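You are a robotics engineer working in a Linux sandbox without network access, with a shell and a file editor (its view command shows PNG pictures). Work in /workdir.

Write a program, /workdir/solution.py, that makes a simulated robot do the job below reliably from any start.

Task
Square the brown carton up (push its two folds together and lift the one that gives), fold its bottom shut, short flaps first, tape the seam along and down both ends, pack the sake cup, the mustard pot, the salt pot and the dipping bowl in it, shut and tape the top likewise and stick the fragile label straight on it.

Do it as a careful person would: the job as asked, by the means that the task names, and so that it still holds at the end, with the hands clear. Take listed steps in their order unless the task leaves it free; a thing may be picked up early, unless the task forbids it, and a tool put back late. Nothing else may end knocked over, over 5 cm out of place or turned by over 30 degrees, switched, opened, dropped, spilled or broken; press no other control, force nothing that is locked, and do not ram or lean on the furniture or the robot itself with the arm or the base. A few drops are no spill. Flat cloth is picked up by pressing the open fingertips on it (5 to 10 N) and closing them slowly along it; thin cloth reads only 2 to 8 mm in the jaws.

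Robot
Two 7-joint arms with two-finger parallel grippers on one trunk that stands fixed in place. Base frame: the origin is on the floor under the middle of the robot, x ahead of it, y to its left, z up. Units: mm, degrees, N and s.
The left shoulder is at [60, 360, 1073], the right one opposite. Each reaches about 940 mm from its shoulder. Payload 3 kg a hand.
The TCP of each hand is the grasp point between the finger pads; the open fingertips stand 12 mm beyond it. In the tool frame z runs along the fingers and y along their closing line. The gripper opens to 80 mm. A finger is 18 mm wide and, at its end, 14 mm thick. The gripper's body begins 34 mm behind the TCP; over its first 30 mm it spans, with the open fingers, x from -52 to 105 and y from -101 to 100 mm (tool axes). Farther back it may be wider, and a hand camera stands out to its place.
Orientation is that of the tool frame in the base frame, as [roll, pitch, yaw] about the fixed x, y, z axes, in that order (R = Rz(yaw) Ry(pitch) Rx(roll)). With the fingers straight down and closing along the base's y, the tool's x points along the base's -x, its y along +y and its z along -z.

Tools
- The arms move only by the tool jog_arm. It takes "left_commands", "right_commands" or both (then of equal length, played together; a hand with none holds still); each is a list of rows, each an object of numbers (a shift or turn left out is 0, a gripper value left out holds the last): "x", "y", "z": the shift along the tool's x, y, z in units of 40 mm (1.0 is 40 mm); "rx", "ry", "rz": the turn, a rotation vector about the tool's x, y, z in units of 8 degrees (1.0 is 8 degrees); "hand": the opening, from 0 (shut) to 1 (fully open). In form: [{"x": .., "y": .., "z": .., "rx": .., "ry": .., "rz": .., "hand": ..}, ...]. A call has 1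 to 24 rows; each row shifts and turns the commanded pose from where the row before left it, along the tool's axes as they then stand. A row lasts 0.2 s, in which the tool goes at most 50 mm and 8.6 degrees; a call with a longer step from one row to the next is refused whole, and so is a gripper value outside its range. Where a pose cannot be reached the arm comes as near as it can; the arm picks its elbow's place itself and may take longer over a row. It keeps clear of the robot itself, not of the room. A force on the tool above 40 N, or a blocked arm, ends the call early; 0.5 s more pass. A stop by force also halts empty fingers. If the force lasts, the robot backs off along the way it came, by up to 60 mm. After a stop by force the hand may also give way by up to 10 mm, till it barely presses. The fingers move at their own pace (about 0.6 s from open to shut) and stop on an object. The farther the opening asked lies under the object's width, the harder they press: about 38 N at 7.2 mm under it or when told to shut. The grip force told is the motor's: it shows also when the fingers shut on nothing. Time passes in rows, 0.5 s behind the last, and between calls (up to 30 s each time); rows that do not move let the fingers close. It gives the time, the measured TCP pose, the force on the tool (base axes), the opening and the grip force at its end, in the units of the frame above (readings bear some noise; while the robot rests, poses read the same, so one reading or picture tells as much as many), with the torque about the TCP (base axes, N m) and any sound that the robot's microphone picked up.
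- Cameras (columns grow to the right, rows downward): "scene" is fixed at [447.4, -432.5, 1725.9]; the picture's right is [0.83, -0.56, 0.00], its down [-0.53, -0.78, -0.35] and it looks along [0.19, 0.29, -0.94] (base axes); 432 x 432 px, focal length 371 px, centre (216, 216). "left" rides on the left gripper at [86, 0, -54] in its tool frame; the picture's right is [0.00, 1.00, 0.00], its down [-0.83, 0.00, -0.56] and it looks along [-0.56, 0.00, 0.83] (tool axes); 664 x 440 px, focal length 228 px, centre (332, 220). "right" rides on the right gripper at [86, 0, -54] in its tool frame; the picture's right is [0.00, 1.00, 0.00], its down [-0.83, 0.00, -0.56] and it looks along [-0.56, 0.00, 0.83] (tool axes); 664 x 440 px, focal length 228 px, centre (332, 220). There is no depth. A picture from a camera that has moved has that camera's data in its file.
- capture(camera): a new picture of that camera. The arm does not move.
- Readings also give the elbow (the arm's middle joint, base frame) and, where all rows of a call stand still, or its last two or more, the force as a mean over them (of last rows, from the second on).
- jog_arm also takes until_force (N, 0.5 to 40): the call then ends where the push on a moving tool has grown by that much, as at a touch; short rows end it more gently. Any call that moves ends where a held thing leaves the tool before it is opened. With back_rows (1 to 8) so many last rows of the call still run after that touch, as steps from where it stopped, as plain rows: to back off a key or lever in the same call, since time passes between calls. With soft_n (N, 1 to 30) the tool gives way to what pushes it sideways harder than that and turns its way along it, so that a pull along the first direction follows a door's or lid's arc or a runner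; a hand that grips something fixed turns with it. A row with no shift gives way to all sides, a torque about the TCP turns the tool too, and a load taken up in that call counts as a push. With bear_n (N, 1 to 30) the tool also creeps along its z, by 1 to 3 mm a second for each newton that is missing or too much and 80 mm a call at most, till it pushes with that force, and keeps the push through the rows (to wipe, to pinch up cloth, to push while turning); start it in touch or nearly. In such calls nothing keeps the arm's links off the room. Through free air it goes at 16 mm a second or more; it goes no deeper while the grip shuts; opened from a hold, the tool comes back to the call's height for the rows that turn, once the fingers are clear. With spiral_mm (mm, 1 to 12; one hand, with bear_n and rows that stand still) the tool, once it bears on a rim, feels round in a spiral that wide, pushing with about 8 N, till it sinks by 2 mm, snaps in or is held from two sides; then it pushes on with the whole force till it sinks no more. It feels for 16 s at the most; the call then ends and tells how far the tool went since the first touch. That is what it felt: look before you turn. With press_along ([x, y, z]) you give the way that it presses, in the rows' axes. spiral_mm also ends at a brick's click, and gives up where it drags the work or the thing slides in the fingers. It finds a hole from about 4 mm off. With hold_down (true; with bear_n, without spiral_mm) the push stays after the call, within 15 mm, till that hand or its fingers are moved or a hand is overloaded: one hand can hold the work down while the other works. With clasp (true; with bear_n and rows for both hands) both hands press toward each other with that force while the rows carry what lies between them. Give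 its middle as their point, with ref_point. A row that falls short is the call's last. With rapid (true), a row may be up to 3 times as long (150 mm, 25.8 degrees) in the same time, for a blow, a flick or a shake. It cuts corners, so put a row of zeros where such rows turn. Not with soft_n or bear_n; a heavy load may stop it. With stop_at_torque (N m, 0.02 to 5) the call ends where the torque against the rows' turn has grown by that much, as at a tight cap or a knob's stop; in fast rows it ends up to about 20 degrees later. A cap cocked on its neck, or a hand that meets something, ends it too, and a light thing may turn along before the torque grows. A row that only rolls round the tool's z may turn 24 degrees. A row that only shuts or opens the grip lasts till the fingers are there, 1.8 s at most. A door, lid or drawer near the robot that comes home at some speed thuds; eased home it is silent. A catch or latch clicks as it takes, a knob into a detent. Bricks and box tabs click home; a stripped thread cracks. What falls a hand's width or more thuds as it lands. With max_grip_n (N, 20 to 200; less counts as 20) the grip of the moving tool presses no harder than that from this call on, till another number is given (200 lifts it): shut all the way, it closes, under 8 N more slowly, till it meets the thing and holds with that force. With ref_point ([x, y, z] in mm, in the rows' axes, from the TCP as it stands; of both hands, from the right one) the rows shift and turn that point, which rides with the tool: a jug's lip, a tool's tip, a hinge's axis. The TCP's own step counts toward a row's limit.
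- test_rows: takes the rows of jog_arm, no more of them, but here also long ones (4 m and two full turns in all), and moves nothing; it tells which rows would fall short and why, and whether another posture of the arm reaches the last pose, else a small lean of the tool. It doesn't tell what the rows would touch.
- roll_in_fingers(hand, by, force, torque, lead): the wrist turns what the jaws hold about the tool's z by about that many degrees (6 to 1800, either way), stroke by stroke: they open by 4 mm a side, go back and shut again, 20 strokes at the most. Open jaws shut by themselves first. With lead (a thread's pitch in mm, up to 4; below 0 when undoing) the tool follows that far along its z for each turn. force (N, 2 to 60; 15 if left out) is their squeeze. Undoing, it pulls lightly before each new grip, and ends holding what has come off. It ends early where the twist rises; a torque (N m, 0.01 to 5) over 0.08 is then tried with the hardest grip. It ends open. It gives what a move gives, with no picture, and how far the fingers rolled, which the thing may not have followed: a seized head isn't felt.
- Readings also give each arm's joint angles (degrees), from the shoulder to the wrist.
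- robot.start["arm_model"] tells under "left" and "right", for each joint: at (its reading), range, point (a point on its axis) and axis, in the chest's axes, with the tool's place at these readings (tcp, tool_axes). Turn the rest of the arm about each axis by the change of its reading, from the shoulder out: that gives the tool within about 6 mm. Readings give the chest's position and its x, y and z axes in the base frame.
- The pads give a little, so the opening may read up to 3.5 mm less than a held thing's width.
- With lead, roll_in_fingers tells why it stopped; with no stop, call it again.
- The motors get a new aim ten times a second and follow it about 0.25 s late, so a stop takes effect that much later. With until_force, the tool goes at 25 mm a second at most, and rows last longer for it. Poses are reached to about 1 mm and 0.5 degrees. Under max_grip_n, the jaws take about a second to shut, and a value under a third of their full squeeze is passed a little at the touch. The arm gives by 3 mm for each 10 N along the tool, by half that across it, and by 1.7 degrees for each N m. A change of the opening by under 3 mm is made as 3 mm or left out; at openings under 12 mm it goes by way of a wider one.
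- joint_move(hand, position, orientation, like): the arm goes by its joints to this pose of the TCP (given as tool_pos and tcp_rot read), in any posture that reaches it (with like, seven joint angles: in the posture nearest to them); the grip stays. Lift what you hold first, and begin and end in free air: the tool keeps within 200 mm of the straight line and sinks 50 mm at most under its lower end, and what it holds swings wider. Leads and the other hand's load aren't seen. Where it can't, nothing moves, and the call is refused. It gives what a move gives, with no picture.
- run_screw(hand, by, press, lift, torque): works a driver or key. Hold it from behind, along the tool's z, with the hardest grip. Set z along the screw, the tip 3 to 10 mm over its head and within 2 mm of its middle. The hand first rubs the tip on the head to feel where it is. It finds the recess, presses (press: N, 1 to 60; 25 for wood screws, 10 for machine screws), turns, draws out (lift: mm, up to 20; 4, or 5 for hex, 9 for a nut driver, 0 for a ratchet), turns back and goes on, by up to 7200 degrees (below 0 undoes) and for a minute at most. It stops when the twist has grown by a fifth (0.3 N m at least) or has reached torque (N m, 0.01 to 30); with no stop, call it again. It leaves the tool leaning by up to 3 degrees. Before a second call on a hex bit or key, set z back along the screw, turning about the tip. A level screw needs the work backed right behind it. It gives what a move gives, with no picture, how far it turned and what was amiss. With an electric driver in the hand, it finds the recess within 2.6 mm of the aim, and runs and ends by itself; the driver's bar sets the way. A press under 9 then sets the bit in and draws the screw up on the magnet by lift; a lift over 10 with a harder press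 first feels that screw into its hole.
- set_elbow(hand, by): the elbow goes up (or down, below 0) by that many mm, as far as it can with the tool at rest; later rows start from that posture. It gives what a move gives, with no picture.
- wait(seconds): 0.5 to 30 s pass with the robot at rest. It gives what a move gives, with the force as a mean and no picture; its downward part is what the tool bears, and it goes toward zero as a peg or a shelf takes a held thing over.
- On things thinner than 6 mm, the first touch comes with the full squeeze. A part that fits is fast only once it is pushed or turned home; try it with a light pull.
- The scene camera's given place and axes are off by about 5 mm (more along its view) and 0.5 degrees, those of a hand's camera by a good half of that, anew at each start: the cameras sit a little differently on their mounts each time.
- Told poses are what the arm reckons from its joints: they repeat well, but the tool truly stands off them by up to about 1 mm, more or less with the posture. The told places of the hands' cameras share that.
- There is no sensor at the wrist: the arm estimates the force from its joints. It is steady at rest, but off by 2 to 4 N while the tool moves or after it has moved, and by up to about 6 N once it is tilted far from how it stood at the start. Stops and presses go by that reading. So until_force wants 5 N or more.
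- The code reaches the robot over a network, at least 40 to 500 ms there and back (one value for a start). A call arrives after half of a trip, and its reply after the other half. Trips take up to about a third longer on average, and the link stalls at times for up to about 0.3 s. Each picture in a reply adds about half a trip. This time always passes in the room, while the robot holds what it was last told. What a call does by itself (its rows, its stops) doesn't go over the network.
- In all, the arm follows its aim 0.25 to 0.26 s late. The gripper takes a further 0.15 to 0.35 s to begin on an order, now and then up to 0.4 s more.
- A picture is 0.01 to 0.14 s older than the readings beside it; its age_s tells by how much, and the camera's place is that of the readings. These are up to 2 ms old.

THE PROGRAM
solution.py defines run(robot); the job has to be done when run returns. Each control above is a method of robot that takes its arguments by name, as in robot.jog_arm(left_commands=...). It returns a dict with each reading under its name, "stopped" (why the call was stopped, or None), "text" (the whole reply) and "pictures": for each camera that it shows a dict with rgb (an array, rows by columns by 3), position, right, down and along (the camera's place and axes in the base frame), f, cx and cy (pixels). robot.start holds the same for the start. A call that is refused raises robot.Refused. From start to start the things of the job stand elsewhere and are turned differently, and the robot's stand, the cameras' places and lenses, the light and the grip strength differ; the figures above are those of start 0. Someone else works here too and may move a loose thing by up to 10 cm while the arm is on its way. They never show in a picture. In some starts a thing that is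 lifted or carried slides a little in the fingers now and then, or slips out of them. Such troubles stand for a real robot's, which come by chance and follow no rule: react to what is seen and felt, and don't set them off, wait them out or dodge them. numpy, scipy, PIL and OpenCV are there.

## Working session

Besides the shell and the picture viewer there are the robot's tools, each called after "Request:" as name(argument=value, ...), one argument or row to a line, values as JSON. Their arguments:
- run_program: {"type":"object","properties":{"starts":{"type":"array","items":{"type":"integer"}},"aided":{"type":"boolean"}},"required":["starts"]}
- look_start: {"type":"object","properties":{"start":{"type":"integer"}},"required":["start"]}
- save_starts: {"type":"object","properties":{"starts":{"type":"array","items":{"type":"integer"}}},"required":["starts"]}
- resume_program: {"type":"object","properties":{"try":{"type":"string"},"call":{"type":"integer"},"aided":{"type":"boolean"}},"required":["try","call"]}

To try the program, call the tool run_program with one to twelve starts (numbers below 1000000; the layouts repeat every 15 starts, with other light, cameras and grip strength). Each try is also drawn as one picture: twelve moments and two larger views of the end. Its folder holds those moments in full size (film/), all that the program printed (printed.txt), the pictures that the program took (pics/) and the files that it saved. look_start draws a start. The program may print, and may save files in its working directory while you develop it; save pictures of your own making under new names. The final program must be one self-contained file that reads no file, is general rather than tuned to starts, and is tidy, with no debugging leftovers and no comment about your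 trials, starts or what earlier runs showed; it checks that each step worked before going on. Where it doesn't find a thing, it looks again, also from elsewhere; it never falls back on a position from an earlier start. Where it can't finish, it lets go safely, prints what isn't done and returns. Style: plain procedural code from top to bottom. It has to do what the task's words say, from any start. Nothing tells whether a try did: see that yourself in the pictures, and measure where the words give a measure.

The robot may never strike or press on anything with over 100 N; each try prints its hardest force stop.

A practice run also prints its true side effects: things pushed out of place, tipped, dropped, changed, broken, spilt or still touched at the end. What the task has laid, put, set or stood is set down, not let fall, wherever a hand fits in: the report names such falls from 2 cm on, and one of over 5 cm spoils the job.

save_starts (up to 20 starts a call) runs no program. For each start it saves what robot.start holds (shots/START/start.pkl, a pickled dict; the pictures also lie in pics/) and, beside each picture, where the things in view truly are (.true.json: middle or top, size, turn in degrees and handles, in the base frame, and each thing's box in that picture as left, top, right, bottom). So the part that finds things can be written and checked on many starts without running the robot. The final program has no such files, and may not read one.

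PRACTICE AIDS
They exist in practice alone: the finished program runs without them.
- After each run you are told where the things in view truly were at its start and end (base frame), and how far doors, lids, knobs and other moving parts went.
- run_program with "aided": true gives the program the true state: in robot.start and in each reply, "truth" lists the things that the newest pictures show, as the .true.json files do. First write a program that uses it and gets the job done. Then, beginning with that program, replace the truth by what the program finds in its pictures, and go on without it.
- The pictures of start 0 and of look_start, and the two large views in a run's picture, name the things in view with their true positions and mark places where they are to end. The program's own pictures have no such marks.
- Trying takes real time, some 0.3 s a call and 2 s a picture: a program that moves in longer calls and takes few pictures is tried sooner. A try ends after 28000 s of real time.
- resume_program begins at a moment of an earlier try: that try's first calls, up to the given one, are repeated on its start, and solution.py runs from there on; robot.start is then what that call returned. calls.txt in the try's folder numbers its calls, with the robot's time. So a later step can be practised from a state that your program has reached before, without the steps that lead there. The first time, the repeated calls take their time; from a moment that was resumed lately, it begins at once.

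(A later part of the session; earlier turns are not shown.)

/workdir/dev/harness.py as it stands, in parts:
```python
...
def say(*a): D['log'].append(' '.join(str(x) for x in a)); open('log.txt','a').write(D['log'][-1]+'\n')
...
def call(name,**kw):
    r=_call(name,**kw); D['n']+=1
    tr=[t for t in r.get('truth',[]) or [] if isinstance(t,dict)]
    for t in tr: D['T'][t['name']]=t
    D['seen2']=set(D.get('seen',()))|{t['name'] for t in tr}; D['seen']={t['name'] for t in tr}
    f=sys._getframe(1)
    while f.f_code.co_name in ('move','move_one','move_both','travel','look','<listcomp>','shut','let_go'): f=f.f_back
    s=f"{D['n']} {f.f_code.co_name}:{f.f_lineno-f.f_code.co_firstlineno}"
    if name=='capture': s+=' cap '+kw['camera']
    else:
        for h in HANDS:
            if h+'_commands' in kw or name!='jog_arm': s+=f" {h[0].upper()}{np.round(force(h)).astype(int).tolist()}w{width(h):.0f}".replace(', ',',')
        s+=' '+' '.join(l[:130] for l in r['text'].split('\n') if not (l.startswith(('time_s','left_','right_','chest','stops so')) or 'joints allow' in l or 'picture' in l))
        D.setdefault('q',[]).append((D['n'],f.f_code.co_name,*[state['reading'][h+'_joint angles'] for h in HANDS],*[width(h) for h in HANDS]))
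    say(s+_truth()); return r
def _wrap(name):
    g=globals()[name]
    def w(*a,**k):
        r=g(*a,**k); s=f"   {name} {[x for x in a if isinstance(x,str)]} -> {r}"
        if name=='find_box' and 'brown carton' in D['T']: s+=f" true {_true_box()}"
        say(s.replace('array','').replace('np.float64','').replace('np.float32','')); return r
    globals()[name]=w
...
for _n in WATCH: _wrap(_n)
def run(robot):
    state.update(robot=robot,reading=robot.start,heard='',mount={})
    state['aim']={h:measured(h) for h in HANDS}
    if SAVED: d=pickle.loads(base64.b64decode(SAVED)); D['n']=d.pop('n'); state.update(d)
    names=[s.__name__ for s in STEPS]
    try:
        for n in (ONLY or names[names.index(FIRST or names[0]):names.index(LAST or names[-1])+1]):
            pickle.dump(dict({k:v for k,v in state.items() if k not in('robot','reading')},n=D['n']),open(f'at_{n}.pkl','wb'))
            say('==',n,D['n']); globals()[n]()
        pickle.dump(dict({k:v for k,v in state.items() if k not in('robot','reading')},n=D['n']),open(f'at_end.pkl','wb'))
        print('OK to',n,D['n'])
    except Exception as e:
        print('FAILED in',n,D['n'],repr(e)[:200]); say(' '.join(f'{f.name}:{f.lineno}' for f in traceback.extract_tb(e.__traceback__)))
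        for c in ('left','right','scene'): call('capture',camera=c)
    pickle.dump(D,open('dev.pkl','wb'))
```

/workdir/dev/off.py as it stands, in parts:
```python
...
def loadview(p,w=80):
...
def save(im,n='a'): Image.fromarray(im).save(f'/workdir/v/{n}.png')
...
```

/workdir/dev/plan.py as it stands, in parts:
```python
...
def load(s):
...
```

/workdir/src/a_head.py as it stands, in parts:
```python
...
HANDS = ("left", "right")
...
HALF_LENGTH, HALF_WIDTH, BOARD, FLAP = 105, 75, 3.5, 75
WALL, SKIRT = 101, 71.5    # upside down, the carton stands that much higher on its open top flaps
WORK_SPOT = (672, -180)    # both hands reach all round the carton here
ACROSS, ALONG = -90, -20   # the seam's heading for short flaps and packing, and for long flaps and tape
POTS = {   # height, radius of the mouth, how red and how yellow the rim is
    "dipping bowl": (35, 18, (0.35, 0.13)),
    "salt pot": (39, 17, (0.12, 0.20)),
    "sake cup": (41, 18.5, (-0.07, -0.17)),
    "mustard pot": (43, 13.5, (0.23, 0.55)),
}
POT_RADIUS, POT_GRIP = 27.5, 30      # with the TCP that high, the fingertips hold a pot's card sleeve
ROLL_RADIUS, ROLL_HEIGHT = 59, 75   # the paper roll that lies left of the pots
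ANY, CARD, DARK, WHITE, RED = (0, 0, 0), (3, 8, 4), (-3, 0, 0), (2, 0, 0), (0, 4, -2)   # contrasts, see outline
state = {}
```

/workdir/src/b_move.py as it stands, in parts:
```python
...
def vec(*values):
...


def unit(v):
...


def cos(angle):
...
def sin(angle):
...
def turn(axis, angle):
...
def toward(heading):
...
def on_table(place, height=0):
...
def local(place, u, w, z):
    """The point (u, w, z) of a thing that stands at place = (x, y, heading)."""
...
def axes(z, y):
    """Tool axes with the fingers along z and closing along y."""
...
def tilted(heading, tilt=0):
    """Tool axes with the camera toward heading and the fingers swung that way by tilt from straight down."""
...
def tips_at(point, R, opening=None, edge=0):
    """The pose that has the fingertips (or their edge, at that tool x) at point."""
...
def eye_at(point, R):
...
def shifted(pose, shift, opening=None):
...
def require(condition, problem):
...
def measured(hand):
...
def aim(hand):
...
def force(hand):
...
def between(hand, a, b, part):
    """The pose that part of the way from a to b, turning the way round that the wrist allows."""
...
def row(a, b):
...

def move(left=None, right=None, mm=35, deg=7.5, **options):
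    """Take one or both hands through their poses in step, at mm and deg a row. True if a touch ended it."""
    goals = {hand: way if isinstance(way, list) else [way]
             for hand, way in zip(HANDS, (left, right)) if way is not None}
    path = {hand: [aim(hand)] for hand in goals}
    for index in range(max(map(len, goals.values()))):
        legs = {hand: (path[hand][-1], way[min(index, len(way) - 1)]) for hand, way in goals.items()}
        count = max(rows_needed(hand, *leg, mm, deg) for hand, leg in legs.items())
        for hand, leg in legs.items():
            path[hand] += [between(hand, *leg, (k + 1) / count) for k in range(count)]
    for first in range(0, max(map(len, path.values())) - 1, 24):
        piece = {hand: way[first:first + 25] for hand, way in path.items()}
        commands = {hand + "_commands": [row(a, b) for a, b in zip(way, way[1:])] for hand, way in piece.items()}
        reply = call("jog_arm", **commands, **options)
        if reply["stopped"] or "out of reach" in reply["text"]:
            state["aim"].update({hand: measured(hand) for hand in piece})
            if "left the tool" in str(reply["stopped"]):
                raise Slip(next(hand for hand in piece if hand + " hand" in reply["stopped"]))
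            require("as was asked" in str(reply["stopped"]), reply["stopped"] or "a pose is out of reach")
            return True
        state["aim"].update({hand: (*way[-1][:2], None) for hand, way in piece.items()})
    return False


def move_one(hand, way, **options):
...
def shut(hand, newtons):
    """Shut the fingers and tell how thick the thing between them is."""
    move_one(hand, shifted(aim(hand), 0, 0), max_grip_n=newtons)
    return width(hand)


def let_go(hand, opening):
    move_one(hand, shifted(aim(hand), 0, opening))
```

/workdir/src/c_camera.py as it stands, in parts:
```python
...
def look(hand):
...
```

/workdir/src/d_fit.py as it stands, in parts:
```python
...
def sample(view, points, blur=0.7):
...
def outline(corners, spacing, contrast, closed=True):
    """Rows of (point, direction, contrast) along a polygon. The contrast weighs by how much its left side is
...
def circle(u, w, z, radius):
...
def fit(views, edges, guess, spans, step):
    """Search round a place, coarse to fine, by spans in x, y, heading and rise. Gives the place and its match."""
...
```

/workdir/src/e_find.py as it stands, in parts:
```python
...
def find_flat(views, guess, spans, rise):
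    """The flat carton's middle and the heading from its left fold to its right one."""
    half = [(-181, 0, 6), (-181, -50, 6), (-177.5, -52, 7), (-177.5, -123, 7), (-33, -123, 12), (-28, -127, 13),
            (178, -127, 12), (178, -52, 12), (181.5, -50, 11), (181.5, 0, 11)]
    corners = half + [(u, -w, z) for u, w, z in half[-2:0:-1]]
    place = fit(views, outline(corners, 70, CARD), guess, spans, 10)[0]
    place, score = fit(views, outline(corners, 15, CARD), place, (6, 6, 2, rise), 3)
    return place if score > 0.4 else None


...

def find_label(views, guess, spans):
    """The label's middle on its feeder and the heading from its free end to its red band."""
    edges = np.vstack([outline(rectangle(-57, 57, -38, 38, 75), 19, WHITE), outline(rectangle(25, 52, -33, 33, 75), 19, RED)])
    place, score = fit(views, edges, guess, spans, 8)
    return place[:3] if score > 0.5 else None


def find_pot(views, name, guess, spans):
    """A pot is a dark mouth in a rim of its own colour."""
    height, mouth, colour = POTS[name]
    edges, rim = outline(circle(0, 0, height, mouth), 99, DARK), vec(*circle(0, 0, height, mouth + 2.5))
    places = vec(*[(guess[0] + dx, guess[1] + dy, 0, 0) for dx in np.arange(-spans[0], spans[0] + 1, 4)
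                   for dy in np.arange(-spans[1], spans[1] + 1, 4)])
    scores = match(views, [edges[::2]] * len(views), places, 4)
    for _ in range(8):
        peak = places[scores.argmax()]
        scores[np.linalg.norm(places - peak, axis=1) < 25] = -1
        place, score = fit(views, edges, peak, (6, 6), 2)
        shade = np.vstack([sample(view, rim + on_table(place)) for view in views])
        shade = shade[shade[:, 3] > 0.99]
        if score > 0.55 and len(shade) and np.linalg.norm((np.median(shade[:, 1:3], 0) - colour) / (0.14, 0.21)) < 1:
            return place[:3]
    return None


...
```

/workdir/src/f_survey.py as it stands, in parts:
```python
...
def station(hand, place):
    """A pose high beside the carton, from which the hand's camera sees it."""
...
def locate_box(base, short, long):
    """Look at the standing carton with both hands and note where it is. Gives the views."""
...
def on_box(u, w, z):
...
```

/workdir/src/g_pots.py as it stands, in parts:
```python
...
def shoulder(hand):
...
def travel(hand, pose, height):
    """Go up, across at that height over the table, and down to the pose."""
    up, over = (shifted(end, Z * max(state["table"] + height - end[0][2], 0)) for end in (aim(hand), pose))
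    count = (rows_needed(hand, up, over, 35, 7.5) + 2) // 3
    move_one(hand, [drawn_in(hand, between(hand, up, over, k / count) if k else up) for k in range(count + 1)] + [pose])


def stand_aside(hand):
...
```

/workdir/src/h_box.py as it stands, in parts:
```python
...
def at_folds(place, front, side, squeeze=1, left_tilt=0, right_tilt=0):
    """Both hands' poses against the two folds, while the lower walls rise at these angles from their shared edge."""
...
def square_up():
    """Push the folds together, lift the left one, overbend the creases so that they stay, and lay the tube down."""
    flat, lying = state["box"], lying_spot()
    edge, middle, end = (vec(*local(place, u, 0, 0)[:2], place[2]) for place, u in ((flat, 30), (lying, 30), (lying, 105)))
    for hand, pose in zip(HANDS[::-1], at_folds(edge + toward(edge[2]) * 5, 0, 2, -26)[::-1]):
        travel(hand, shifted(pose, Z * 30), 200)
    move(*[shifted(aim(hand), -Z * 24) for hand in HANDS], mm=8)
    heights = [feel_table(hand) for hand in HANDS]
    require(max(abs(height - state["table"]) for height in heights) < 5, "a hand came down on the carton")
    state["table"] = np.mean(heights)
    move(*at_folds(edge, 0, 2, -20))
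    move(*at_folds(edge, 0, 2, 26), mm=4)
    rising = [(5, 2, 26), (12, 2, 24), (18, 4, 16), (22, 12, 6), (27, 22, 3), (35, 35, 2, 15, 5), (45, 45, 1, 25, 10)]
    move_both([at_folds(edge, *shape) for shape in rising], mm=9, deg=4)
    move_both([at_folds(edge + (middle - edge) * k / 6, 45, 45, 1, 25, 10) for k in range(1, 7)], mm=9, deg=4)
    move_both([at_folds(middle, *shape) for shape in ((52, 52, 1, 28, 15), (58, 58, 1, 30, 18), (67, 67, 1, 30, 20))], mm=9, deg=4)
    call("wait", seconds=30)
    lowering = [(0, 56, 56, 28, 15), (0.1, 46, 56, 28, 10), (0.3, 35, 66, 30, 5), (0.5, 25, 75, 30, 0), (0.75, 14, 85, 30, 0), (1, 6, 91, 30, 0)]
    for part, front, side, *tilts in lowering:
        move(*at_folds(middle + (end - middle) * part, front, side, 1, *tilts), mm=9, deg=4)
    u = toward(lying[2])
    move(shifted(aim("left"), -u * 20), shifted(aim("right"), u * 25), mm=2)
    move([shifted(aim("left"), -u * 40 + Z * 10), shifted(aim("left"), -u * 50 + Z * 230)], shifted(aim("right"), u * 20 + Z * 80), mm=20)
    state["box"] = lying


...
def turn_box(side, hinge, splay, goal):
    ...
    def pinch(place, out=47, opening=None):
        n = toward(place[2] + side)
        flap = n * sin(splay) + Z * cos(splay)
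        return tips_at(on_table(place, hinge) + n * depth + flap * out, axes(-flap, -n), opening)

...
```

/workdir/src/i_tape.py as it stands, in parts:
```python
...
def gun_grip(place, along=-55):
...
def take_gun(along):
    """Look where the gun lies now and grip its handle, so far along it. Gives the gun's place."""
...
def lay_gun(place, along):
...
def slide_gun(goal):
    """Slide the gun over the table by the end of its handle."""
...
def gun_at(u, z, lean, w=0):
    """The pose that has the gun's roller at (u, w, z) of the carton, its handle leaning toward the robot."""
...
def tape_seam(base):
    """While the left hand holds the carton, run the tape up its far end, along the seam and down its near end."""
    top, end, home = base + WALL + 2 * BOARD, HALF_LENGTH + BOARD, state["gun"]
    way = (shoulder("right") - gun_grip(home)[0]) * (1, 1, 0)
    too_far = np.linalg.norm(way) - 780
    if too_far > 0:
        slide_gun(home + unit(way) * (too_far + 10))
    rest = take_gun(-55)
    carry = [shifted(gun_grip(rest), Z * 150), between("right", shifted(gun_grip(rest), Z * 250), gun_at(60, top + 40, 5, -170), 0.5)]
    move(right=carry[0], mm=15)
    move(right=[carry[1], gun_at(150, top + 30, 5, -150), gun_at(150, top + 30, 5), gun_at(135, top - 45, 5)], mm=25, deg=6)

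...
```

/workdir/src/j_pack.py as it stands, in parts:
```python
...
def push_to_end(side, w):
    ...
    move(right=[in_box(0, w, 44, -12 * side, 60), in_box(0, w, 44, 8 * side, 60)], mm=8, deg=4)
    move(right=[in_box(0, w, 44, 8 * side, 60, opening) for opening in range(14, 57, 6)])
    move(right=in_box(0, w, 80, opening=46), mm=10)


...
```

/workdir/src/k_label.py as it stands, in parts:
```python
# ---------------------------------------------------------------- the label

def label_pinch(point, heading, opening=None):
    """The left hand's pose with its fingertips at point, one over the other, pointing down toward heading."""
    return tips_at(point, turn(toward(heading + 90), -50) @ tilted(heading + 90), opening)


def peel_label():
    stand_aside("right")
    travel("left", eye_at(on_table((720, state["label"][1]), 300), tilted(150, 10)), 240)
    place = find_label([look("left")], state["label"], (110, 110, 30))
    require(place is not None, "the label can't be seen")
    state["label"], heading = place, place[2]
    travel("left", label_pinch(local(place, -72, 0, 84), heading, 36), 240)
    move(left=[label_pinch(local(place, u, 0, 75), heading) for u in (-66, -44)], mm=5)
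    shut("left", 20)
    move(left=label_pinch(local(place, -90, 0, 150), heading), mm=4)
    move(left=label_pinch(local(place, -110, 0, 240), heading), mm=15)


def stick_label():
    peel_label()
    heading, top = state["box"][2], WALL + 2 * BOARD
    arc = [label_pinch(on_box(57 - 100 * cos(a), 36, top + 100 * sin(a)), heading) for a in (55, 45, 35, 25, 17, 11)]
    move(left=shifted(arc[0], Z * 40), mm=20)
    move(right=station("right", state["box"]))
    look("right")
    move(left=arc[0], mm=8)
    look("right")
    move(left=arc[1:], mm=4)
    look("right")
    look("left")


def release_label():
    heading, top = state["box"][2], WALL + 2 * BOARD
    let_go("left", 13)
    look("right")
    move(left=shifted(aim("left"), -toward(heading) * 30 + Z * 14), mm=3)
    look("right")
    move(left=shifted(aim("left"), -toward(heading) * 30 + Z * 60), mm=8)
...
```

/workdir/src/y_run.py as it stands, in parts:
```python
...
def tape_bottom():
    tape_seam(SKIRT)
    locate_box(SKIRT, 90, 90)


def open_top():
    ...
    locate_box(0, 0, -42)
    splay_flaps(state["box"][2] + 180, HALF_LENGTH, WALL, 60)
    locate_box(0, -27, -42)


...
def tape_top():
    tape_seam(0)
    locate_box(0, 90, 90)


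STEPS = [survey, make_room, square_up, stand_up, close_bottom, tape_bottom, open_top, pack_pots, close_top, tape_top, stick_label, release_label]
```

```bash
cd /workdir; sed -i 's/^WALL, SKIRT = 101, 71.5   /WALL, SKIRT = 98.5, 74    /' src/a_head.py; grep -n "WALL, SKIRT" src/a_head.py; python3 - <<'E'
p='dev/harness.py'; s=open(p).read()
s=s.replace("def _wrap(name):",'''_move=move
def move(left=None,right=None,**k):
    r=_move(left,right,**k)
    for h,w in zip(HANDS,(left,right)):
        e=measured(h)[0]-aim(h)[0]
        if w is not None and np.linalg.norm(e)>3.5: say(f"   OFF {h} {e}")
    return r
def _wrap(name):''').replace("('move','move_one'","('move','<dictcomp>','move_one'")
open(p,'w').write(s)
E
cd dev; ./build from=051:tape_top; python3 - <<'E'
import pickle
d=pickle.load(open('/workdir/runs/051_start13/at_tape_top.pkl','rb'))
print(d['aim'])
E
./build from=049:close_top
```

```text
18:WALL, SKIRT = 98.5, 74     # upside down, the carton stands that much higher on its open top flaps
resume 051_start13 call 346
built 1263
{'left': (array([ 615.70378496, -158.72060398,  858.13010771]), array([[-2.75458832e-01,  9.36913132e-01,  2.15212026e-01],
       [ 7.38297623e-01,  3.49562275e-01, -5.76821321e-01],
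       [-6.15661475e-01, -9.36083841e-17, -7.88010754e-01]]), None), 'right': (array([ 608.27903611, -359.60606597,  948.97820915]), array([[-2.63554857e-01, -9.42411397e-01,  2.05911622e-01],
       [-7.42630315e-01,  3.34455914e-01,  5.80206391e-01],
       [-6.15661475e-01,  2.49672481e-16, -7.88010754e-01]]), None)}
resume 049_start13 call 315
built 1263
```

Request:
resume_program(
  try="049_start13",
  call=315,
  aided=true,
)

```text
start 13: the program ran to its end; ended at 1226 s after 83 calls; force stops 0; side effects: none; picture: runs/052_start13/film.png
truly, at the start (base frame, mm): brown carton middle [731.0, -73.0, 742.0], turned -93.0 degrees; sake cup middle [625.0, 235.0, 760.0], turned 134.0 degrees; brown carton inside top [686.0, -71.0, 818.0], turned -93.0 degrees; mustard pot middle [718.0, 243.0, 761.0], turned -49.0 degrees; salt pot middle [894.0, 91.0, 759.0], turned -24.0 degrees; dipping bowl middle [649.0, 121.0, 757.0], turned 172.0 degrees; fragile label middle [862.0, 282.0, 815.0], turned -81.0 degrees; brown carton back bottom flap middle [634.0, -218.0, 751.0], turned to 0.0 degrees (shut 90.0, open 0.0); brown carton front bottom flap middle [642.0, -68.0, 742.0], turned to 0.0 degrees (shut 90.0, open 0.0); brown carton left bottom flap middle [648.0, -39.0, 748.0], turned to 0.0 degrees (shut 90.0, open 0.0); brown carton back wall middle [723.0, -223.0, 751.0], turned to 178.0 degrees (shut 90.0, open 0.0); brown carton left wall middle [733.0, -43.0, 748.0], turned to 2.0 degrees (shut 90.0, open 0.0); brown carton back top flap middle [811.0, -228.0, 751.0], turned to 0.0 degrees (shut 90.0, open 0.0); label feeder middle [887.0, 286.0, 777.0], turned -81.0 degrees; brown carton left top flap middle [817.0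, -48.0, 748.0], turned to 0.0 degrees (shut 90.0, open 0.0); brown carton front top flap middle [820.0, -78.0, 742.0], turned to 0.0 degrees (shut 90.0, open 0.0)
truly, at the end (base frame, mm): brown carton middle [656.0, -253.0, 792.0], turned 161.0 degrees; fragile label middle [684.0, -145.0, 846.0], turned -109.0 degrees; brown carton right top flap middle [614.0, -155.0, 839.0], turned to 89.7 degrees (shut 90.0, open 0.0); brown carton back top flap middle [688.0, -142.0, 843.0], turned to 89.8 degrees (shut 90.0, open 0.0); brown carton right wall middle [577.0, -144.0, 792.0], turned to 87.5 degrees (shut 90.0, open 0.0); brown carton front top flap middle [669.0, -217.0, 843.0], turned to 89.7 degrees (shut 90.0, open 0.0); brown carton back wall middle [700.0, -105.0, 792.0], turned to 92.5 degrees (shut 90.0, open 0.0); brown carton left top flap middle [743.0, -203.0, 839.0], turned to 89.7 degrees (shut 90.0, open 0.0); brown carton left wall middle [779.0, -214.0, 792.0], turned to 87.5 degrees (shut 90.0, open 0.0); red tape gun middle [822.0, -481.0, 769.0], turned 1.0 degrees
truly, parts that move: brown carton back bottom flap turns from 90 (shut) to 0 (open) degrees: 0 at the start, 0 to 90.1 on the way, 90 at the end; brown carton front bottom flap turns from 90 (shut) to 0 (open) degrees: 0 at the start, 0 to 90.1 on the way, 90 at the end; brown carton left bottom flap turns from 90 (shut) to 0 (open) degrees: 0 at the start, 0 to 89.8 on the way, 89.7 at the end; brown carton back wall turns from 90 (shut) to 0 (open) degrees: 178 at the start, 92.5 to 178 on the way, 92.5 at the end; brown carton left wall turns from 90 (shut) to 0 (open) degrees: 2 at the start, 2 to 87.5 on the way, 87.5 at the end; brown carton back top flap turns from 90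 (shut) to 0 (open) degrees: 0 at the start, -39.2 to 89.8 on the way, 89.8 at the end; brown carton left top flap turns from 90 (shut) to 0 (open) degrees: 0 at the start, -27.5 to 132.9 on the way, 89.7 at the end; brown carton front top flap turns from 90 (shut) to 0 (open) degrees: 0 at the start, -42.8 to 90.3 on the way, 89.7 at the end
OK to release_label 398
```

```bash
cd /workdir; N=70 W=110 dev/lg 052 'fold_long_flaps_over' | grep -v -e take_gun -e lay_gun; P=runs/052_start13/pics; python3 - <<'E'
import glob
from PIL import Image
fs=sorted(glob.glob('runs/052_start13/pics/*.png'))[-7:]
W=Image.new('RGB',(1400,760))
for i,f in enumerate(fs):
    im=Image.open(f)
    im=im.crop((230,80,430,300)).resize((350,380),Image.LANCZOS) if 'right' in f else im.crop((132,0,532,440)).resize((350,380))
    W.paste(im,(i%4*350,i//4*380))
W.save('v/a.png')
E
```

```text
334 fold_long_flaps_over_pots:3 L[-1,-1,1]w73 R[-4,-1,-1]w70 leaf[1106,-112,873]/-75
OFF left [-0.6 3.6 7. ]
OFF right [ 1.5 -2.4 -2. ]
335 fold_long_flaps_over_pots:4 L[0,-1,3]w73 lt=90 rt=90
OFF left [-0.6 4.2 6.9]
336 fold_long_flaps:3 R[-3,-2,-3]w70
OFF right [ 0.5 -2.8 -2.7]
337 fold_long_flaps:4 R[-3,-6,-1]w70 C[651,-252,792]/161/90 ft=47 bowl[730,-249,765] salt[682,-166,763]
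338 fold_long_flaps:4 R[-4,-6,10]w70 ft=90 salt[682,-165,763]
OFF right [ 0.7 -3.3 2.9]
339 fold_long_flaps_over_pots:6 L[-1,-1,1]w73
OFF left [-1.2 4.4 6.9]
340 fold_long_flaps:3 L[-2,-1,-2]w69 bowl[730,-248,765] feed[887,286,777]/-81
OFF left [-0.6 4. 6.2]
341 fold_long_flaps:4 L[0,-1,1]w69 bt=24
342 fold_long_flaps:4 L[-1,-6,4]w69 bt=82
OFF left [-1.8 2.3 9.7]
343 hold_seam:6 L[-1,-5,3]w69 R[-4,-5,10]w70 C[651,-251,792]/161/90 bt=83
344 hold_seam:7 L[-2,-3,-3]w20 bt=49
OFF left [-0.8 4.7 5.6]
345 hold_seam:8 L[0,-3,2]w20 bt=88
OFF left [-1.5 3.5 7. ]
346 hold_seam:9 R[-2,0,-2]w70 C[651,-252,792]/161/90 bt=87 ft=87
== tape_top 346
find_gun [] -> [ 823.1 -479.4 0.8]
OFF right [ 1. -2.1 -3. ]
352 tape_seam:9 R[0,-1,-5]w22 gun[823,-480,918]/1
353 tape_seam:10 R[-5,-2,-10]w22 gun[802,-387,1022]/-23t90
354 tape_seam:10 R[-4,-1,-9]w22 gun[837,-240,946]/-29t89
OFF right [ 0.9 -1.6 -3. ]
355 tape_seam:13 R[-2,-3,-8]w22 heard: rip bowl[730,-249,765] gun[819,-235,948]/-26t89
OFF right [ 1.4 -3.2 -1.6]
356 tape_seam:14 R[-3,-2,-10]w22 gun[819,-235,993]/-28t89
357 tape_seam:15 R[-2,-4,-1]w22 heard: rip C[651,-251,792]/161/90 bt=89 ft=90 bowl[730,-248,765] gun[779,-221,
358 tape_seam:17 R[-4,-2,2]w22 heard: rip, rip, rip bt=90 gun[685,-187,1007]/-21t90
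359 tape_seam:21 L[1,-3,-2]w20
OFF left [-0.6 4.6 6.4]
360 tape_seam:22 L[-1,0,-1]w70 gun[684,-187,1007]/-21t90
OFF left [-1.3 3.6 6.3]
361 tape_seam:23 L[-1,-2,-2]w70
OFF left [-1.6 3.7 6.5]
362 tape_seam:24 R[-6,-3,1]w22 heard: rip, rip, rip gun[495,-122,980]/-20t90
363 tape_seam:24 R[-4,-3,-1]w22 gun[488,-119,977]/-20t90
364 tape_seam:25 R[-8,-2,-7]w22 C[654,-252,792]/161/90 bowl[732,-250,765] gun[444,-104,929]/-20t90 salt[685,-1
365 tape_seam:26 R[-5,-3,-9]w22 C[655,-253,792]/160/90 bowl[733,-250,765] gun[444,-104,877]/-20t90 salt[686,-1
366 tape_seam:27 R[-5,-1,-10]w22 heard: snap C[656,-253,792]/160/90 bowl[735,-251,765] gun[513,-128,937]/-20t9
367 tape_seam:28 R[-4,-3,-9]w22 C[656,-254,792]/160/90 gun[478,-116,939]/-20t89
368 tape_seam:31 R[-4,0,-6]w22 C[656,-253,792]/160/90 gun[738,-440,1039]/-49t56
369 tape_seam:31 R[-2,0,-3]w22 gun[823,-481,782]/1
373 tape_seam:35 L[0,0,0]w70 R[0,-1,-1]w56
OFF left [-1.4 4.2 6.7]
OFF left [-1.7 4.4 6.2]
find_box [] -> (([ 678.8, -180.6, -19.8]), (0.6331341839050466)) true [ 679. -180.5 -20. ]
== stick_label 376
378 peel_label:2 L[0,-1,1]w80 croc[1170,250,814]/-90
OFF left [-2.3 4.5 5.7]
find_label [] -> [862.5 281.5 9.2]
380 peel_label:6 L[-1,-5,1]w35
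OFF left [-1.2 3.8 6.6]
381 peel_label:7 L[-1,-4,2]w35
OFF left [-1.5 4.3 5.5]
382 peel_label:8 L[0,-4,10]w2 labe[864,282,825]/-81
OFF left [ 0.2 4.4 11.7]
```

View /workdir/v/a.png

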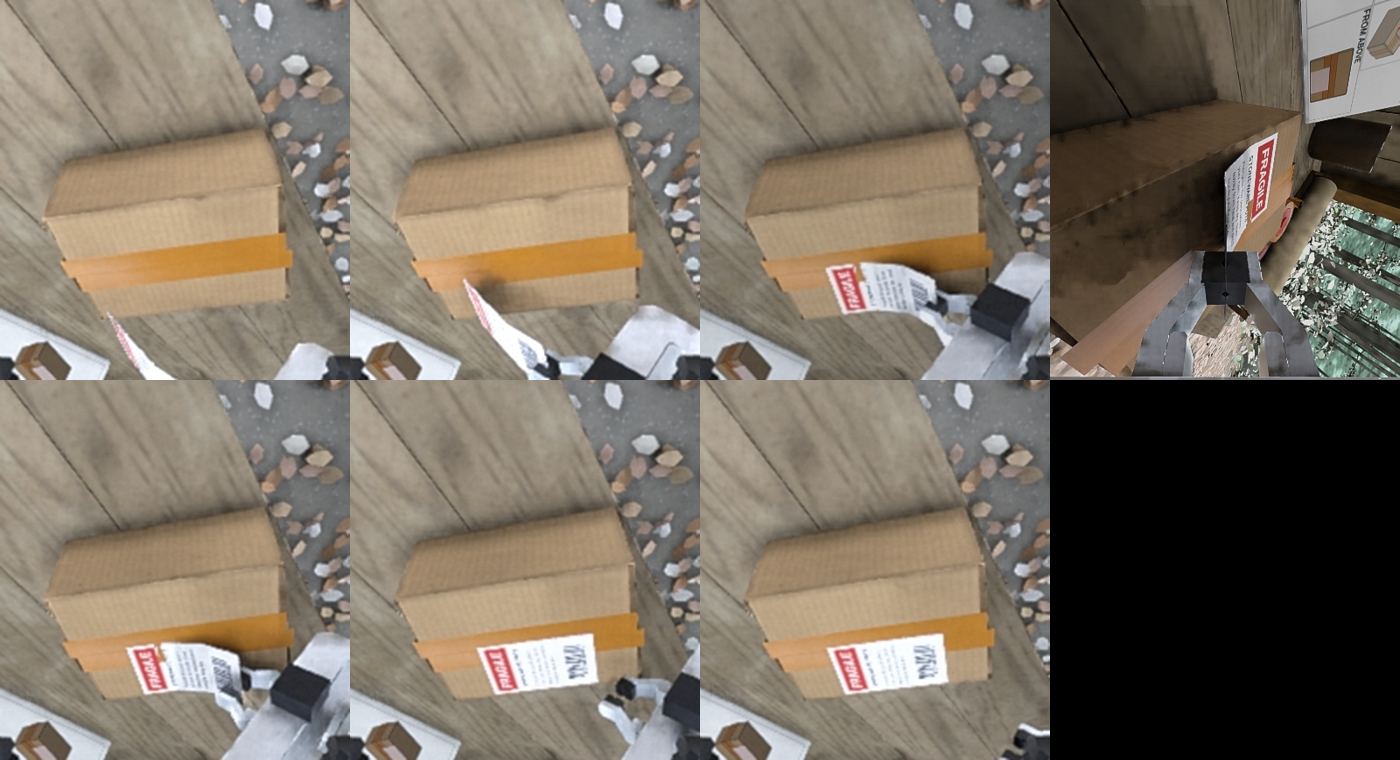

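```bash
cd /workdir; grep -h "as was asked" runs/045_start13/log.txt | head -1 | cut -c1-300; grep -B1 "find_pot.*None" runs/049_start13/log.txt | cut -c1-100; cat dev/off.py; ls runs/049_start13/pics | grep right.png | tr '\n' ' '; head -5 runs/049_start13/calls.txt
```

```text
104 lay_gun:1 R[1,-1,-2]w22 stopped in row 8 (right hand): the force on the tool changed by as much as was asked; the commanded pose now lies on the row's lin C[643,-250,866]/-20/90 lw=87 gun[822,-479,769]/1
236 pick_pot:6 cap right C[601,-257,792]/83/90 rt=-24
   find_pot ['sake cup'] -> None
--
252 pick_pot:6 cap right C[601,-257,792]/83/90 rt=-24
   find_pot ['sake cup'] -> None
--
268 pick_pot:6 cap right C[601,-257,792]/83/90 rt=-24
   find_pot ['sake cup'] -> None
--
284 pick_pot:6 cap right C[601,-257,792]/83/90 rt=-24
   find_pot ['sake cup'] -> None
import sys,glob,json,pickle,re,os
from PIL import Image
G=globals()
for f in sorted(glob.glob('/workdir/src/[a-y]_*.py')): exec(compile(open(f).read(),f,'exec'),G)
state.update(table=740,mount={})
np.set_printoptions(precision=2,suppress=True,linewidth=170)
def loadpic(p):
    d=json.load(open(p[:-4]+'.json')); d['rgb']=np.array(Image.open(p).convert('RGB')); return d
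def loadview(p,w=80):
    d=loadpic(p); h='left' if 'left' in p else 'right'
    C=np.column_stack([d['right'],d['down'],d['along']]); M=np.column_stack([[0,1,0],[-.8267,0,-.5626],[-.5626,0,.8267]]); R=C@M.T
    state['reading']={h+'_tool_pos':d['position']-R@vec(86.5,0,-54.5),h+'_tcp_rot':Rotation.from_matrix(R).as_euler('xyz',degrees=True),h+'_width':w}
    return make_view(h,d)
def save(im,n='a'): Image.fromarray(im).save(f'/workdir/v/{n}.png')
import vis
def CV(v): return dict(v,position=v['eye'],right=v['axes'][:,0],down=v['axes'][:,1],along=v['axes'][:,2])
def layouts(): return pickle.load(open('/workdir/dev/lay.pkl','rb'))
181_right.png 184_right.png 202_right.png 205_right.png 221_right.png 238_right.png 241_right.png 257_right.png 271_right.png 274_right.png 278_right.png 295_right.png 312_right.png 329_right.png 346_right.png 358_right.png 362_right.png 370_right.png 378_right.png 1 2.0 s jog_arm
2 2.2 s capture
3 2.6 s capture
4 6.1 s jog_arm
5 6.3 s capture
```

```bash
cd /workdir/dev; python3 - <<'E'
exec(open('off.py').read())
d=pickle.load(open('../runs/049_start13/at_pack_pots.pkl','rb')); state.update(d)
v=loadview('../runs/049_start13/pics/278_right.png'); save(v['rgb'])
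E
sed -n '/^22[0-9] /,/^237/p' ../runs/049_start13/log.txt | grep -o "cup\[[^]]*\]" | tail -1;  grep "find_pot \['sake" ../runs/049_start13/log.txt
```

```text
   find_pot ['sake cup'] -> None
   find_pot ['sake cup'] -> [624.5 234.    0. ]
   find_pot ['sake cup'] -> None
   find_pot ['sake cup'] -> [624.8 234.    0. ]
   find_pot ['sake cup'] -> None
   find_pot ['sake cup'] -> [624.5 233.5   0. ]
   find_pot ['sake cup'] -> None
   find_pot ['sake cup'] -> [624.5 233.8   0. ]
   find_pot ['sake cup'] -> [623.2 234.5   0. ]
```

View /workdir/v/a.png

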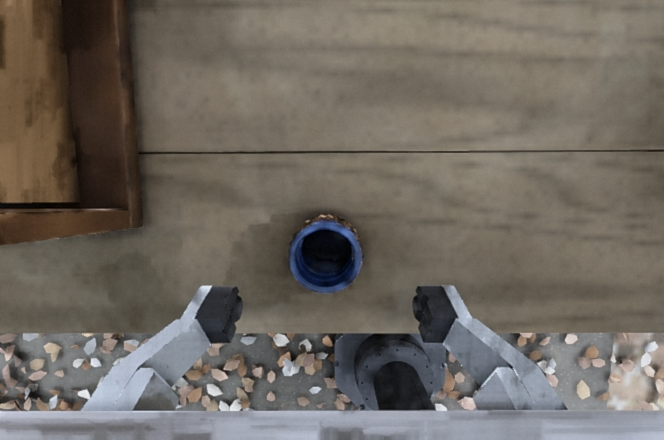

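```bash
cd /workdir/dev; cat > col.py <<'E'
exec(open('off.py').read())
out={n:[] for n in POTS}
for run in sorted(glob.glob('../runs/*')):
    if not os.path.exists(run+'/dev.pkl') or int(run.split('/')[-1][:3])<int(sys.argv[1]): continue
    ps=sorted(glob.glob(run+'/at_*.pkl'),key=os.path.getmtime)
    d=[x for x in (pickle.load(open(p,'rb')) for p in ps) if x.get('pots') and x.get('mount')]
    if not d: continue
    state.update(d[0])
    for p in sorted(glob.glob(run+'/pics/*t.png')):
        v=loadview(p)
        for n,g in state['pots'].items():
            if g is None: continue
            h,m,c=POTS[n]; dist=np.linalg.norm(v['eye']-on_table(g))
            if dist>480: continue
            pl,sc=fit([v],outline(circle(0,0,h,m),99,DARK),g,(3,3),2)
            sh=sample(v,vec(*circle(0,0,h,m+2.5))+on_table(pl)); sh=sh[sh[:,3]>.99]
            if sc>0.5 and len(sh): out[n].append((dist,sc,*np.median(sh[:,1:3],0)))
for n,o in out.items():
    o=vec(*o)
    for lo,hi in ((0,240),(240,500)):
        a=o[(o[:,0]>lo)&(o[:,0]<hi)]
        if len(a): print(n,lo,len(a),'score',np.percentile(a[:,1],[0,50]),'hue',np.percentile(np.degrees(np.arctan2(a[:,3],a[:,2])),[0,5,50,95,100]).round(),'sat',np.percentile(np.hypot(a[:,2],a[:,3]),[0,5,50,95,100]))
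E
python3 col.py 0
```

```text
dipping bowl 0 7 score [0.73 0.94] hue [ 7.  7. 14. 16. 16.] sat [0.35 0.35 0.38 0.43 0.44]
dipping bowl 240 32 score [0.62 0.94] hue [ 8.  9. 11. 15. 22.] sat [0.27 0.32 0.36 0.41 0.42]
salt pot 0 3 score [0.61 0.82] hue [51. 51. 53. 53. 53.] sat [0.19 0.19 0.2  0.21 0.21]
salt pot 240 31 score [0.81 0.9 ] hue [50. 51. 53. 68. 70.] sat [0.13 0.13 0.18 0.2  0.2 ]
sake cup 0 15 score [0.81 0.94] hue [-121. -121. -120. -118. -118.] sat [0.35 0.35 0.37 0.4  0.4 ]
sake cup 240 57 score [0.52 0.9 ] hue [-122. -121. -113. -109. -108.] sat [0.22 0.23 0.26 0.34 0.38]
mustard pot 0 13 score [0.87 0.9 ] hue [66. 67. 68. 70. 70.] sat [0.51 0.52 0.62 0.67 0.68]
mustard pot 240 39 score [0.8  0.88] hue [58. 63. 66. 69. 69.] sat [0.36 0.46 0.55 0.63 0.64]
```

```bash
cd /workdir; python3 - <<'E'
def sub(p,*pairs):
    s=open('src/'+p).read()
    for a,b in zip(pairs[::2],pairs[1::2]):
        assert a in s,(p,a)
        s=s.replace(a,b)
    open('src/'+p,'w').write(s)
open('dev/ed.py','w').write('''def sub(p,*pairs):
    p='/workdir/src/'+p+'.py'; s=open(p).read()
    for a,b in zip(pairs[::2],pairs[1::2]):
        assert a in s,(p,a)
        s=s.replace(a,b)
    open(p,'w').write(s)
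def redef(p,name,text):
    import re
    p='/workdir/src/'+p+'.py'; s=open(p).read(); a=s.index('def '+name+'(')
    m=re.search(r'\\n\\n\\n',s[a:]); b=a+m.start() if m else len(s)
    open(p,'w').write(s[:a]+text.strip('\\n')+s[b:])
''')
sub('a_head.py','(0.35, 0.13)','(0.35, 0.11)','(0.12, 0.20)','(0.12, 0.18)','(-0.07, -0.17)','(-0.12, -0.24)')
sub('e_find.py','''        if score > 0.55 and len(shade) and np.linalg.norm((np.median(shade[:, 1:3], 0) - colour) / (0.14, 0.21)) < 1:
            return place[:3]''','''        if score > 0.55 and len(shade) and pot_of_colour(np.median(shade[:, 1:3], 0)) == name:
            return place[:3]''','height, mouth, colour = POTS[name]','height, mouth, _ = POTS[name]',
'def find_pot(','''def pot_of_colour(shade):
    miss, name = min((np.linalg.norm((shade - colour) / (0.17, 0.25)), name) for name, (_, _, colour) in POTS.items())
    return name if miss < 1 else None


def find_pot(''')
sub('b_move.py','def move(left=None, right=None, mm=35,','def move(left=None, right=None, mm=FREE_PACE,',
'''    """Take one or both hands through their poses in step, at mm and deg a row. True if a touch ended it."""''',
'''    """Take one or both hands through their poses in step, at mm and deg a row. True if a touch ended it.

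    Rows are relative, so the robot's aim is reckoned along; readings taken in free air put the reckoning right."""''',
'''for hand, way in piece.items()})
    return False''','''for hand, way in piece.items()})
    if mm == FREE_PACE:
        state["aim"].update({hand: measured(hand) for hand in goals})
    return False''',
'0, 0), max_grip_n','0, 0), mm=1, max_grip_n','shifted(aim(hand), 0, opening))','shifted(aim(hand), 0, opening), mm=1)')
sub('a_head.py','\nHALF_LENGTH,','FREE_PACE = 35   # mm a row, in free air only\n\nHALF_LENGTH,')
sub('g_pots.py','over, 35, 7.5','over, FREE_PACE, 7.5')
sub('h_box.py','move(*at_folds(edge, 0, 2, -20))','move(*at_folds(edge, 0, 2, -20), mm=10)','axes(-flap, -n), opening','axes(-flap, n if side else -n), opening')
sub('j_pack.py','for opening in range(14, 57, 6)])','for opening in range(14, 57, 6)], mm=1)')
open('src/k_label.py','w').write('''# ---------------------------------------------------------------- the label

def label_pinch(point, heading, opening=None):
    """The left hand's pose with its fingertips at point, one over the other, pointing down toward heading."""
    return tips_at(point, turn(toward(heading + 90), -50) @ tilted(heading + 90), opening)


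def locate_label():
    for x, heading in ((720, 150), (660, 180)):
        travel("left", eye_at(on_table((x, state["label"][1]), 300), tilted(heading, 10)), 240)
        place = find_label([look("left")], state["label"], (110, 110, 30))
        if place is not None:
            state["label"] = place
            return place
    raise RuntimeError("the label can't be seen on its feeder")


def peel_label():
    place = locate_label()
    travel("left", label_pinch(local(place, -72, 0, FEEDER + 12), place[2], 36), 240)
    move(left=[label_pinch(local(place, u, 0, FEEDER + 3), place[2]) for u in (-66, -44)], mm=5)
    shut("left", 20)
    move(left=label_pinch(local(place, -90, 0, 150), place[2]), mm=4)
    move(left=label_pinch(local(place, -110, 0, 240), place[2]), mm=15)


def lay_label():
    """Touch the carton with the label's far edge, lower the rest about it and draw the fingers off."""
    heading = state["box"][2]
    arc = [label_pinch(on_box(57 - 100 * cos(a), LABEL_ASIDE, HEIGHT + 100 * sin(a)), heading) for a in (55, 45, 35, 25, 17)]
    move(left=shifted(arc[0], Z * 40), mm=20)
    move(left=arc[0], mm=8)
    move(left=arc[1:], mm=4)
    let_go("left", 13)
    move(left=shifted(aim("left"), Z * 14 - toward(heading) * 30), mm=3)
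    move(left=shifted(aim("left"), Z * 60 - toward(heading) * 30, 80), mm=8)


def label_on_box():
    move(*[station(hand, state["box"]) for hand in HANDS])
    return find_label([look(hand) for hand in HANDS], (*on_box(0, LABEL_ASIDE, 0)[:2], state["box"][2]), (40, 40, 30), HEIGHT)


def stick_label():
    stand_aside("right")
    for _ in range(3):
        peel_label()
        lay_label()
        place = label_on_box()
        if place is not None:
            break
    require(place is not None, "the label didn't get onto the carton")
    dabs = [tips_at(local(place, u, w, HEIGHT + z), tilted(place[2] + 180), 24)
            for w, direction in ((-8, 1), (8, -1)) for u in np.linspace(48, -48, 7)[::direction] for z in (7, -3, -3, -3, 7)]
    travel("right", shifted(dabs[0], Z * 25), 200)
    move(right=dabs, mm=5)
    move(right=shifted(dabs[-1], Z * 80), mm=20)
    place = label_on_box()
    require(place is not None and abs(place[2] - state["box"][2]) < 5, "the label isn't straight")


''')
sub('a_head.py','WORK_SPOT =','HEIGHT = WALL + 2 * BOARD\nWORK_SPOT =','ROLL_RADIUS, ROLL_HEIGHT = 59','FEEDER, LABEL_ASIDE = 75, 36        # the label\'s height on its feeder, and its place beside the seam\nROLL_RADIUS, ROLL_HEIGHT = 59')
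sub('e_find.py','def find_label(views, guess, spans):','def find_label(views, guess, spans, height=FEEDER):','38, 75), 19','38, height), 19','33, 75), 19','33, height), 19',"middle on its feeder and","middle and")
sub('y_run.py',', stick_label, release_label]',', stick_label]')
E
sed -i 's/np.linalg.norm(e)>3.5/np.linalg.norm(e)>2.5/' dev/harness.py; sed -n '/== stick_label/,$p' runs/052_start13/log.txt | grep -v OFF | cut -c1-120 | tail -18; cat dev/ot.py; ls runs/052_start13/pics | grep png | tail -10
```

```text
382 peel_label:8 L[0,-4,10]w2  C[656,-254,792]/160/90 bt=90 ft=90 lt=90 rt=90 labe[864,282,825]/-81
383 peel_label:9 L[-2,-4,0]w0  C[656,-254,792]/160/90 bt=90 ft=90 lt=90 rt=90 labe[802,272,862]/-81t51
384 peel_label:10 L[-2,-5,1]w0  C[656,-254,792]/160/90 bt=90 ft=90 lt=90 rt=90 labe[782,269,953]/-81t51
385 stick_label:4 L[-2,-5,0]w0  C[656,-254,792]/160/90 bt=90 ft=90 lt=90 lw=88 rt=90 labe[715,-157,940]/-110t51
386 stick_label:5 R[-2,-2,0]w80  C[656,-254,792]/160/90 bt=90 ft=90 lt=90 lw=88 rt=90
387 stick_label:6 cap right C[656,-254,792]/160/90 bt=90 ft=90 lt=90 lw=88 rt=90
388 stick_label:7 L[-1,-3,0]w0  C[656,-254,792]/160/90 bt=90 ft=90 lt=90 lw=88 rt=90 labe[715,-157,900]/-110t52
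389 stick_label:8 cap right C[656,-254,792]/160/90 bt=90 ft=90 lt=90 lw=88 rt=90 labe[715,-157,900]/-110t51
390 stick_label:9 L[-2,-5,-2]w0  C[656,-254,792]/160/90 bt=90 ft=90 lt=90 lw=88 rt=90 labe[690,-148,862]/-110t15
391 stick_label:10 cap right C[656,-254,792]/160/90 bt=90 ft=90 lt=90 lw=88 rt=90
392 stick_label:11 cap left C[656,-254,792]/160/90 bt=90 ft=90 lt=90 lw=88 rt=90
== release_label 392
393 release_label:2 L[-2,-5,-2]w13  C[656,-253,792]/161/90 bt=90 ft=90 lt=90 lw=88 rt=90 labe[688,-147,860]/-110t13
394 release_label:3 cap right C[656,-253,792]/161/90 bt=90 ft=90 lt=90 lw=88 rt=90
395 release_label:4 L[-3,-4,1]w13  C[656,-253,792]/161/90 bt=90 ft=90 lt=90 lw=88 rt=90 labe[684,-145,846]/-109
396 release_label:5 cap right C[656,-253,792]/161/90 bt=90 ft=90 lt=90 lw=88 rt=90
397 release_label:6 L[-1,-4,0]w13  C[656,-253,792]/161/90 bt=90 ft=90 lt=90 lw=88 rt=90
398 release_label:7 cap right C[656,-253,792]/161/90 bt=90 ft=90 lt=90 lw=88 rt=90
# ot.py run picL picR base x y yaw: rectified top and near end of the box
from ob import *
a=sys.argv; d=setup(a[1]); views=[loadview(glob.glob(f'{d}/pics/{n}_*.png')[0]) for n in a[2].split(',')]; base=float(a[3]); p=vec(*a[4:7]); u,w=toward(p[2]),toward(p[2]+90)
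top=base+108
save(np.vstack([np.hstack([vis.rect(CV(v),local(p,-108.5,0,top),Z,w,(-100,0),(-90,90),2),vis.rect(CV(v),local(p,0,0,top),u,w,(-120,120),(-90,90),2)]) for v in views]))
426_left.png
427_right.png
430_left.png
439_right.png
441_right.png
443_right.png
444_left.png
446_right.png
448_right.png
450_right.png
```

```bash
cd /workdir/dev; python3 - <<'E'
from ed import *
sub('k_label','[label_pinch(local(place, u, 0, FEEDER + 3), place[2]) for u in (-66, -44)]','[label_pinch(local(place, u, 0, FEEDER + z), place[2]) for u, z in ((-66, 3), (-48, 3), (-44, 8))]','25, 17)','25, 15)')
E
sed -i 's/top=base+108/top=base+105.5/' ot.py; python3 ot.py 052 426,427 0 678.8 -180.6 -19.8
```

```text
(no output)
```

View /workdir/v/a.png

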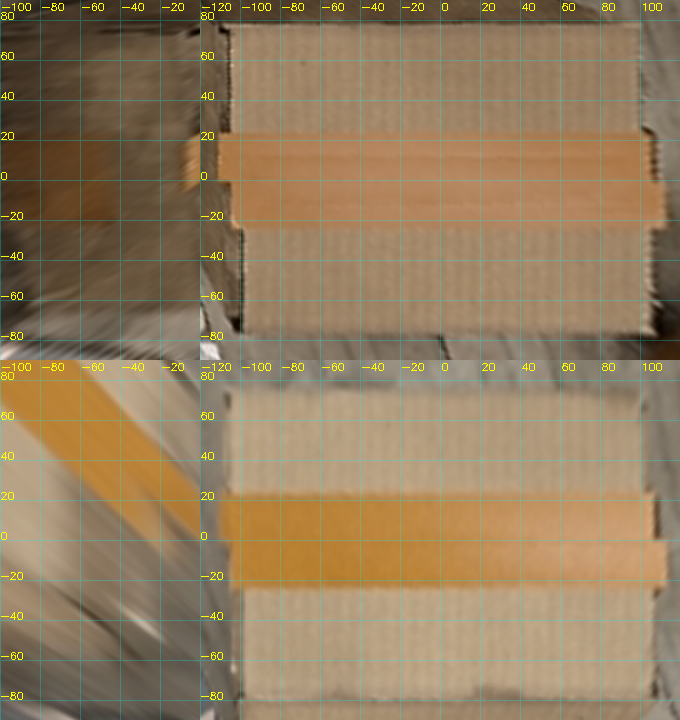

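```bash
cd /workdir/dev; python3 - <<'E'
from ed import *
redef('i_tape','tape_seam','''
def begin_strip(top):
    """Roll the tape up the far end and to the middle of the seam. Gives the roller's height, or None if the tape broke."""
    end = HALF_LENGTH + BOARD
    move(right=[gun_at(150, top + 30, 5), gun_at(135, top - 45, 5)], mm=25, deg=6)
    state["heard"], weight = "", force("right")[2]
    move(right=gun_at(end + 6, top - 45, 5), mm=2)
    move(right=gun_at(end + 7, top, 5), mm=5)
    move(right=[gun_at(end + 7 * cos(a), top + 7 * sin(a), 5 + a / 9) for a in (30, 60, 90)] + [gun_at(end - 10, top + 7, 15)], mm=3)
    level = top + 7 + np.clip((force("right")[2] - weight - 13) / 5, -2, 2)
    move(right=[gun_at(end - 10, level, 15), gun_at(0, level, 15)], mm=6)
    if "rip" in state["heard"] and "snap" not in state["heard"]:
        return level
    move(right=gun_at(0, top + 40, 5), mm=10)
    return None


def end_strip(top, level):
    """Roll the tape on and down the near end, and tip the gun till its blade cuts."""
    end = HALF_LENGTH + BOARD
    move(right=[gun_at(u, level - 1, lean) for u, lean in ((-40, 30), (-80, 45), (-end, 55))], mm=10, deg=3)
    move(right=[gun_at(-end - 6.5 * sin(a), top + 6.5 * cos(a), 55 + 21 * a / 90) for a in (30, 60, 90)], mm=6)
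    move(right=[gun_at(-end - 7, top - depth, 76) for depth in (10, 52)], mm=4)
    move(right=[gun_at(-end - 7, top - 52, lean) for lean in range(70, 39, -5)], mm=6)
    move(right=[gun_at(-160, top - 52, 37), gun_at(-160, top + 40, 20)], mm=10)


def taped(top):
    """Look at the carton from both ends: does the tape run along the seam and down both of them?"""
    move(*[eye_at(on_box(230 * side, 0, top + 140), tilted(state["box"][2] + 90 - 90 * side)) for side in (-1, 1)])
    views, end = [look(hand) for hand in HANDS], HALF_LENGTH + BOARD

    def orange(view, u, z):
        shade = sample(view, vec(*[on_box(u, w, z) for w in (-10, 0, 10, -50, -40, 40, 50)]), 1.5)
        return np.median(shade[:3, 1:3].sum(1)) - np.median(shade[3:, 1:3].sum(1)) > 0.12

    return (all(orange(views[0], u, top) or orange(views[1], u, top) for u in range(-90, 91, 30))
            and all(orange(view, side * end, top - depth) for view, side in zip(views, (-1, 1)) for depth in (15, 35)))


def tape_seam(base):
    """While the left hand holds the carton, tape it from its far end to its near end, and put the gun back."""
    top, home = base + HEIGHT, state["gun"]
    way = (shoulder("right") - gun_grip(home)[0]) * (1, 1, 0)
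    too_far = np.linalg.norm(way) - 780
    for _ in range(3):
        leftward = toward(state["box"][2] + 90)
        beside = tips_at(on_box(0, 58, top - 7), tilted(state["box"][2] + 90, -30), 70, edge=9)
        if too_far > 0:
            slide_gun(home + unit(way) * (too_far + 10))
        rest = take_gun(-55)
        carry = [shifted(gun_grip(rest), Z * 150), between("right", shifted(gun_grip(rest), Z * 250), gun_at(60, top + 40, 5, -170), 0.5)]
        move(right=carry[0], mm=15)
        move(right=[carry[1], gun_at(150, top + 30, 5, -150)], mm=25, deg=6)
        level = begin_strip(top) or begin_strip(top)
        if level:
            move(left=shifted(aim("left"), Z * 15), mm=5)
            move(left=[shifted(aim("left"), Z * 50 + leftward * 80), shifted(beside, Z * 30)], mm=15)
            move(left=beside, mm=5)
            end_strip(top, level)
        move(right=[gun_at(-40, top + 40, 5, -170), *carry[::-1], shifted(gun_grip(rest), Z * 12)], mm=25, deg=6)
        lay_gun(rest, -55)
        if too_far > 0:
            slide_gun(home)
        move(shifted(aim("left"), Z * 80 + leftward * 40), shifted(aim("right"), Z * (top + 20) - X * 50), mm=20)
        require(level, "the tape doesn't take on the carton")
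        locate_box(base, 90, 90)
        if taped(top):
            return
        move(shifted(beside, Z * 40), station("right", state["box"]))
        move(left=beside, mm=5)
    raise RuntimeError("the tape doesn't cover the seam and both ends")
''')
sub('y_run','    tape_seam(SKIRT)\n    locate_box(SKIRT, 90, 90)\n','    tape_seam(SKIRT)\n','    tape_seam(0)\n    locate_box(0, 90, 90)\n','    tape_seam(0)\n')
sub('i_tape','''        if taped(top):
            return
        move(shifted(beside, Z * 40), station("right", state["box"]))
''','''        if taped(top):
            return
        move(left=shifted(beside, Z * 40))
''','''HALF_LENGTH + BOARD

    def orange''','''HALF_LENGTH + BOARD
    move(*[station(hand, state["box"]) for hand in HANDS])

    def orange''')
E
echo "find_box find_flat find_gun find_pot find_label feel_table pick_pot taped begin_strip" > watch
python3 - <<'E'
p='harness.py'; s=open(p).read()
s=s.replace("def run(robot):\n    state.update","def run(robot):\n    import time; say('t0',time.time())\n    state.update")
open(p,'w').write(s)
E
./build
```

```text
built 1326
```

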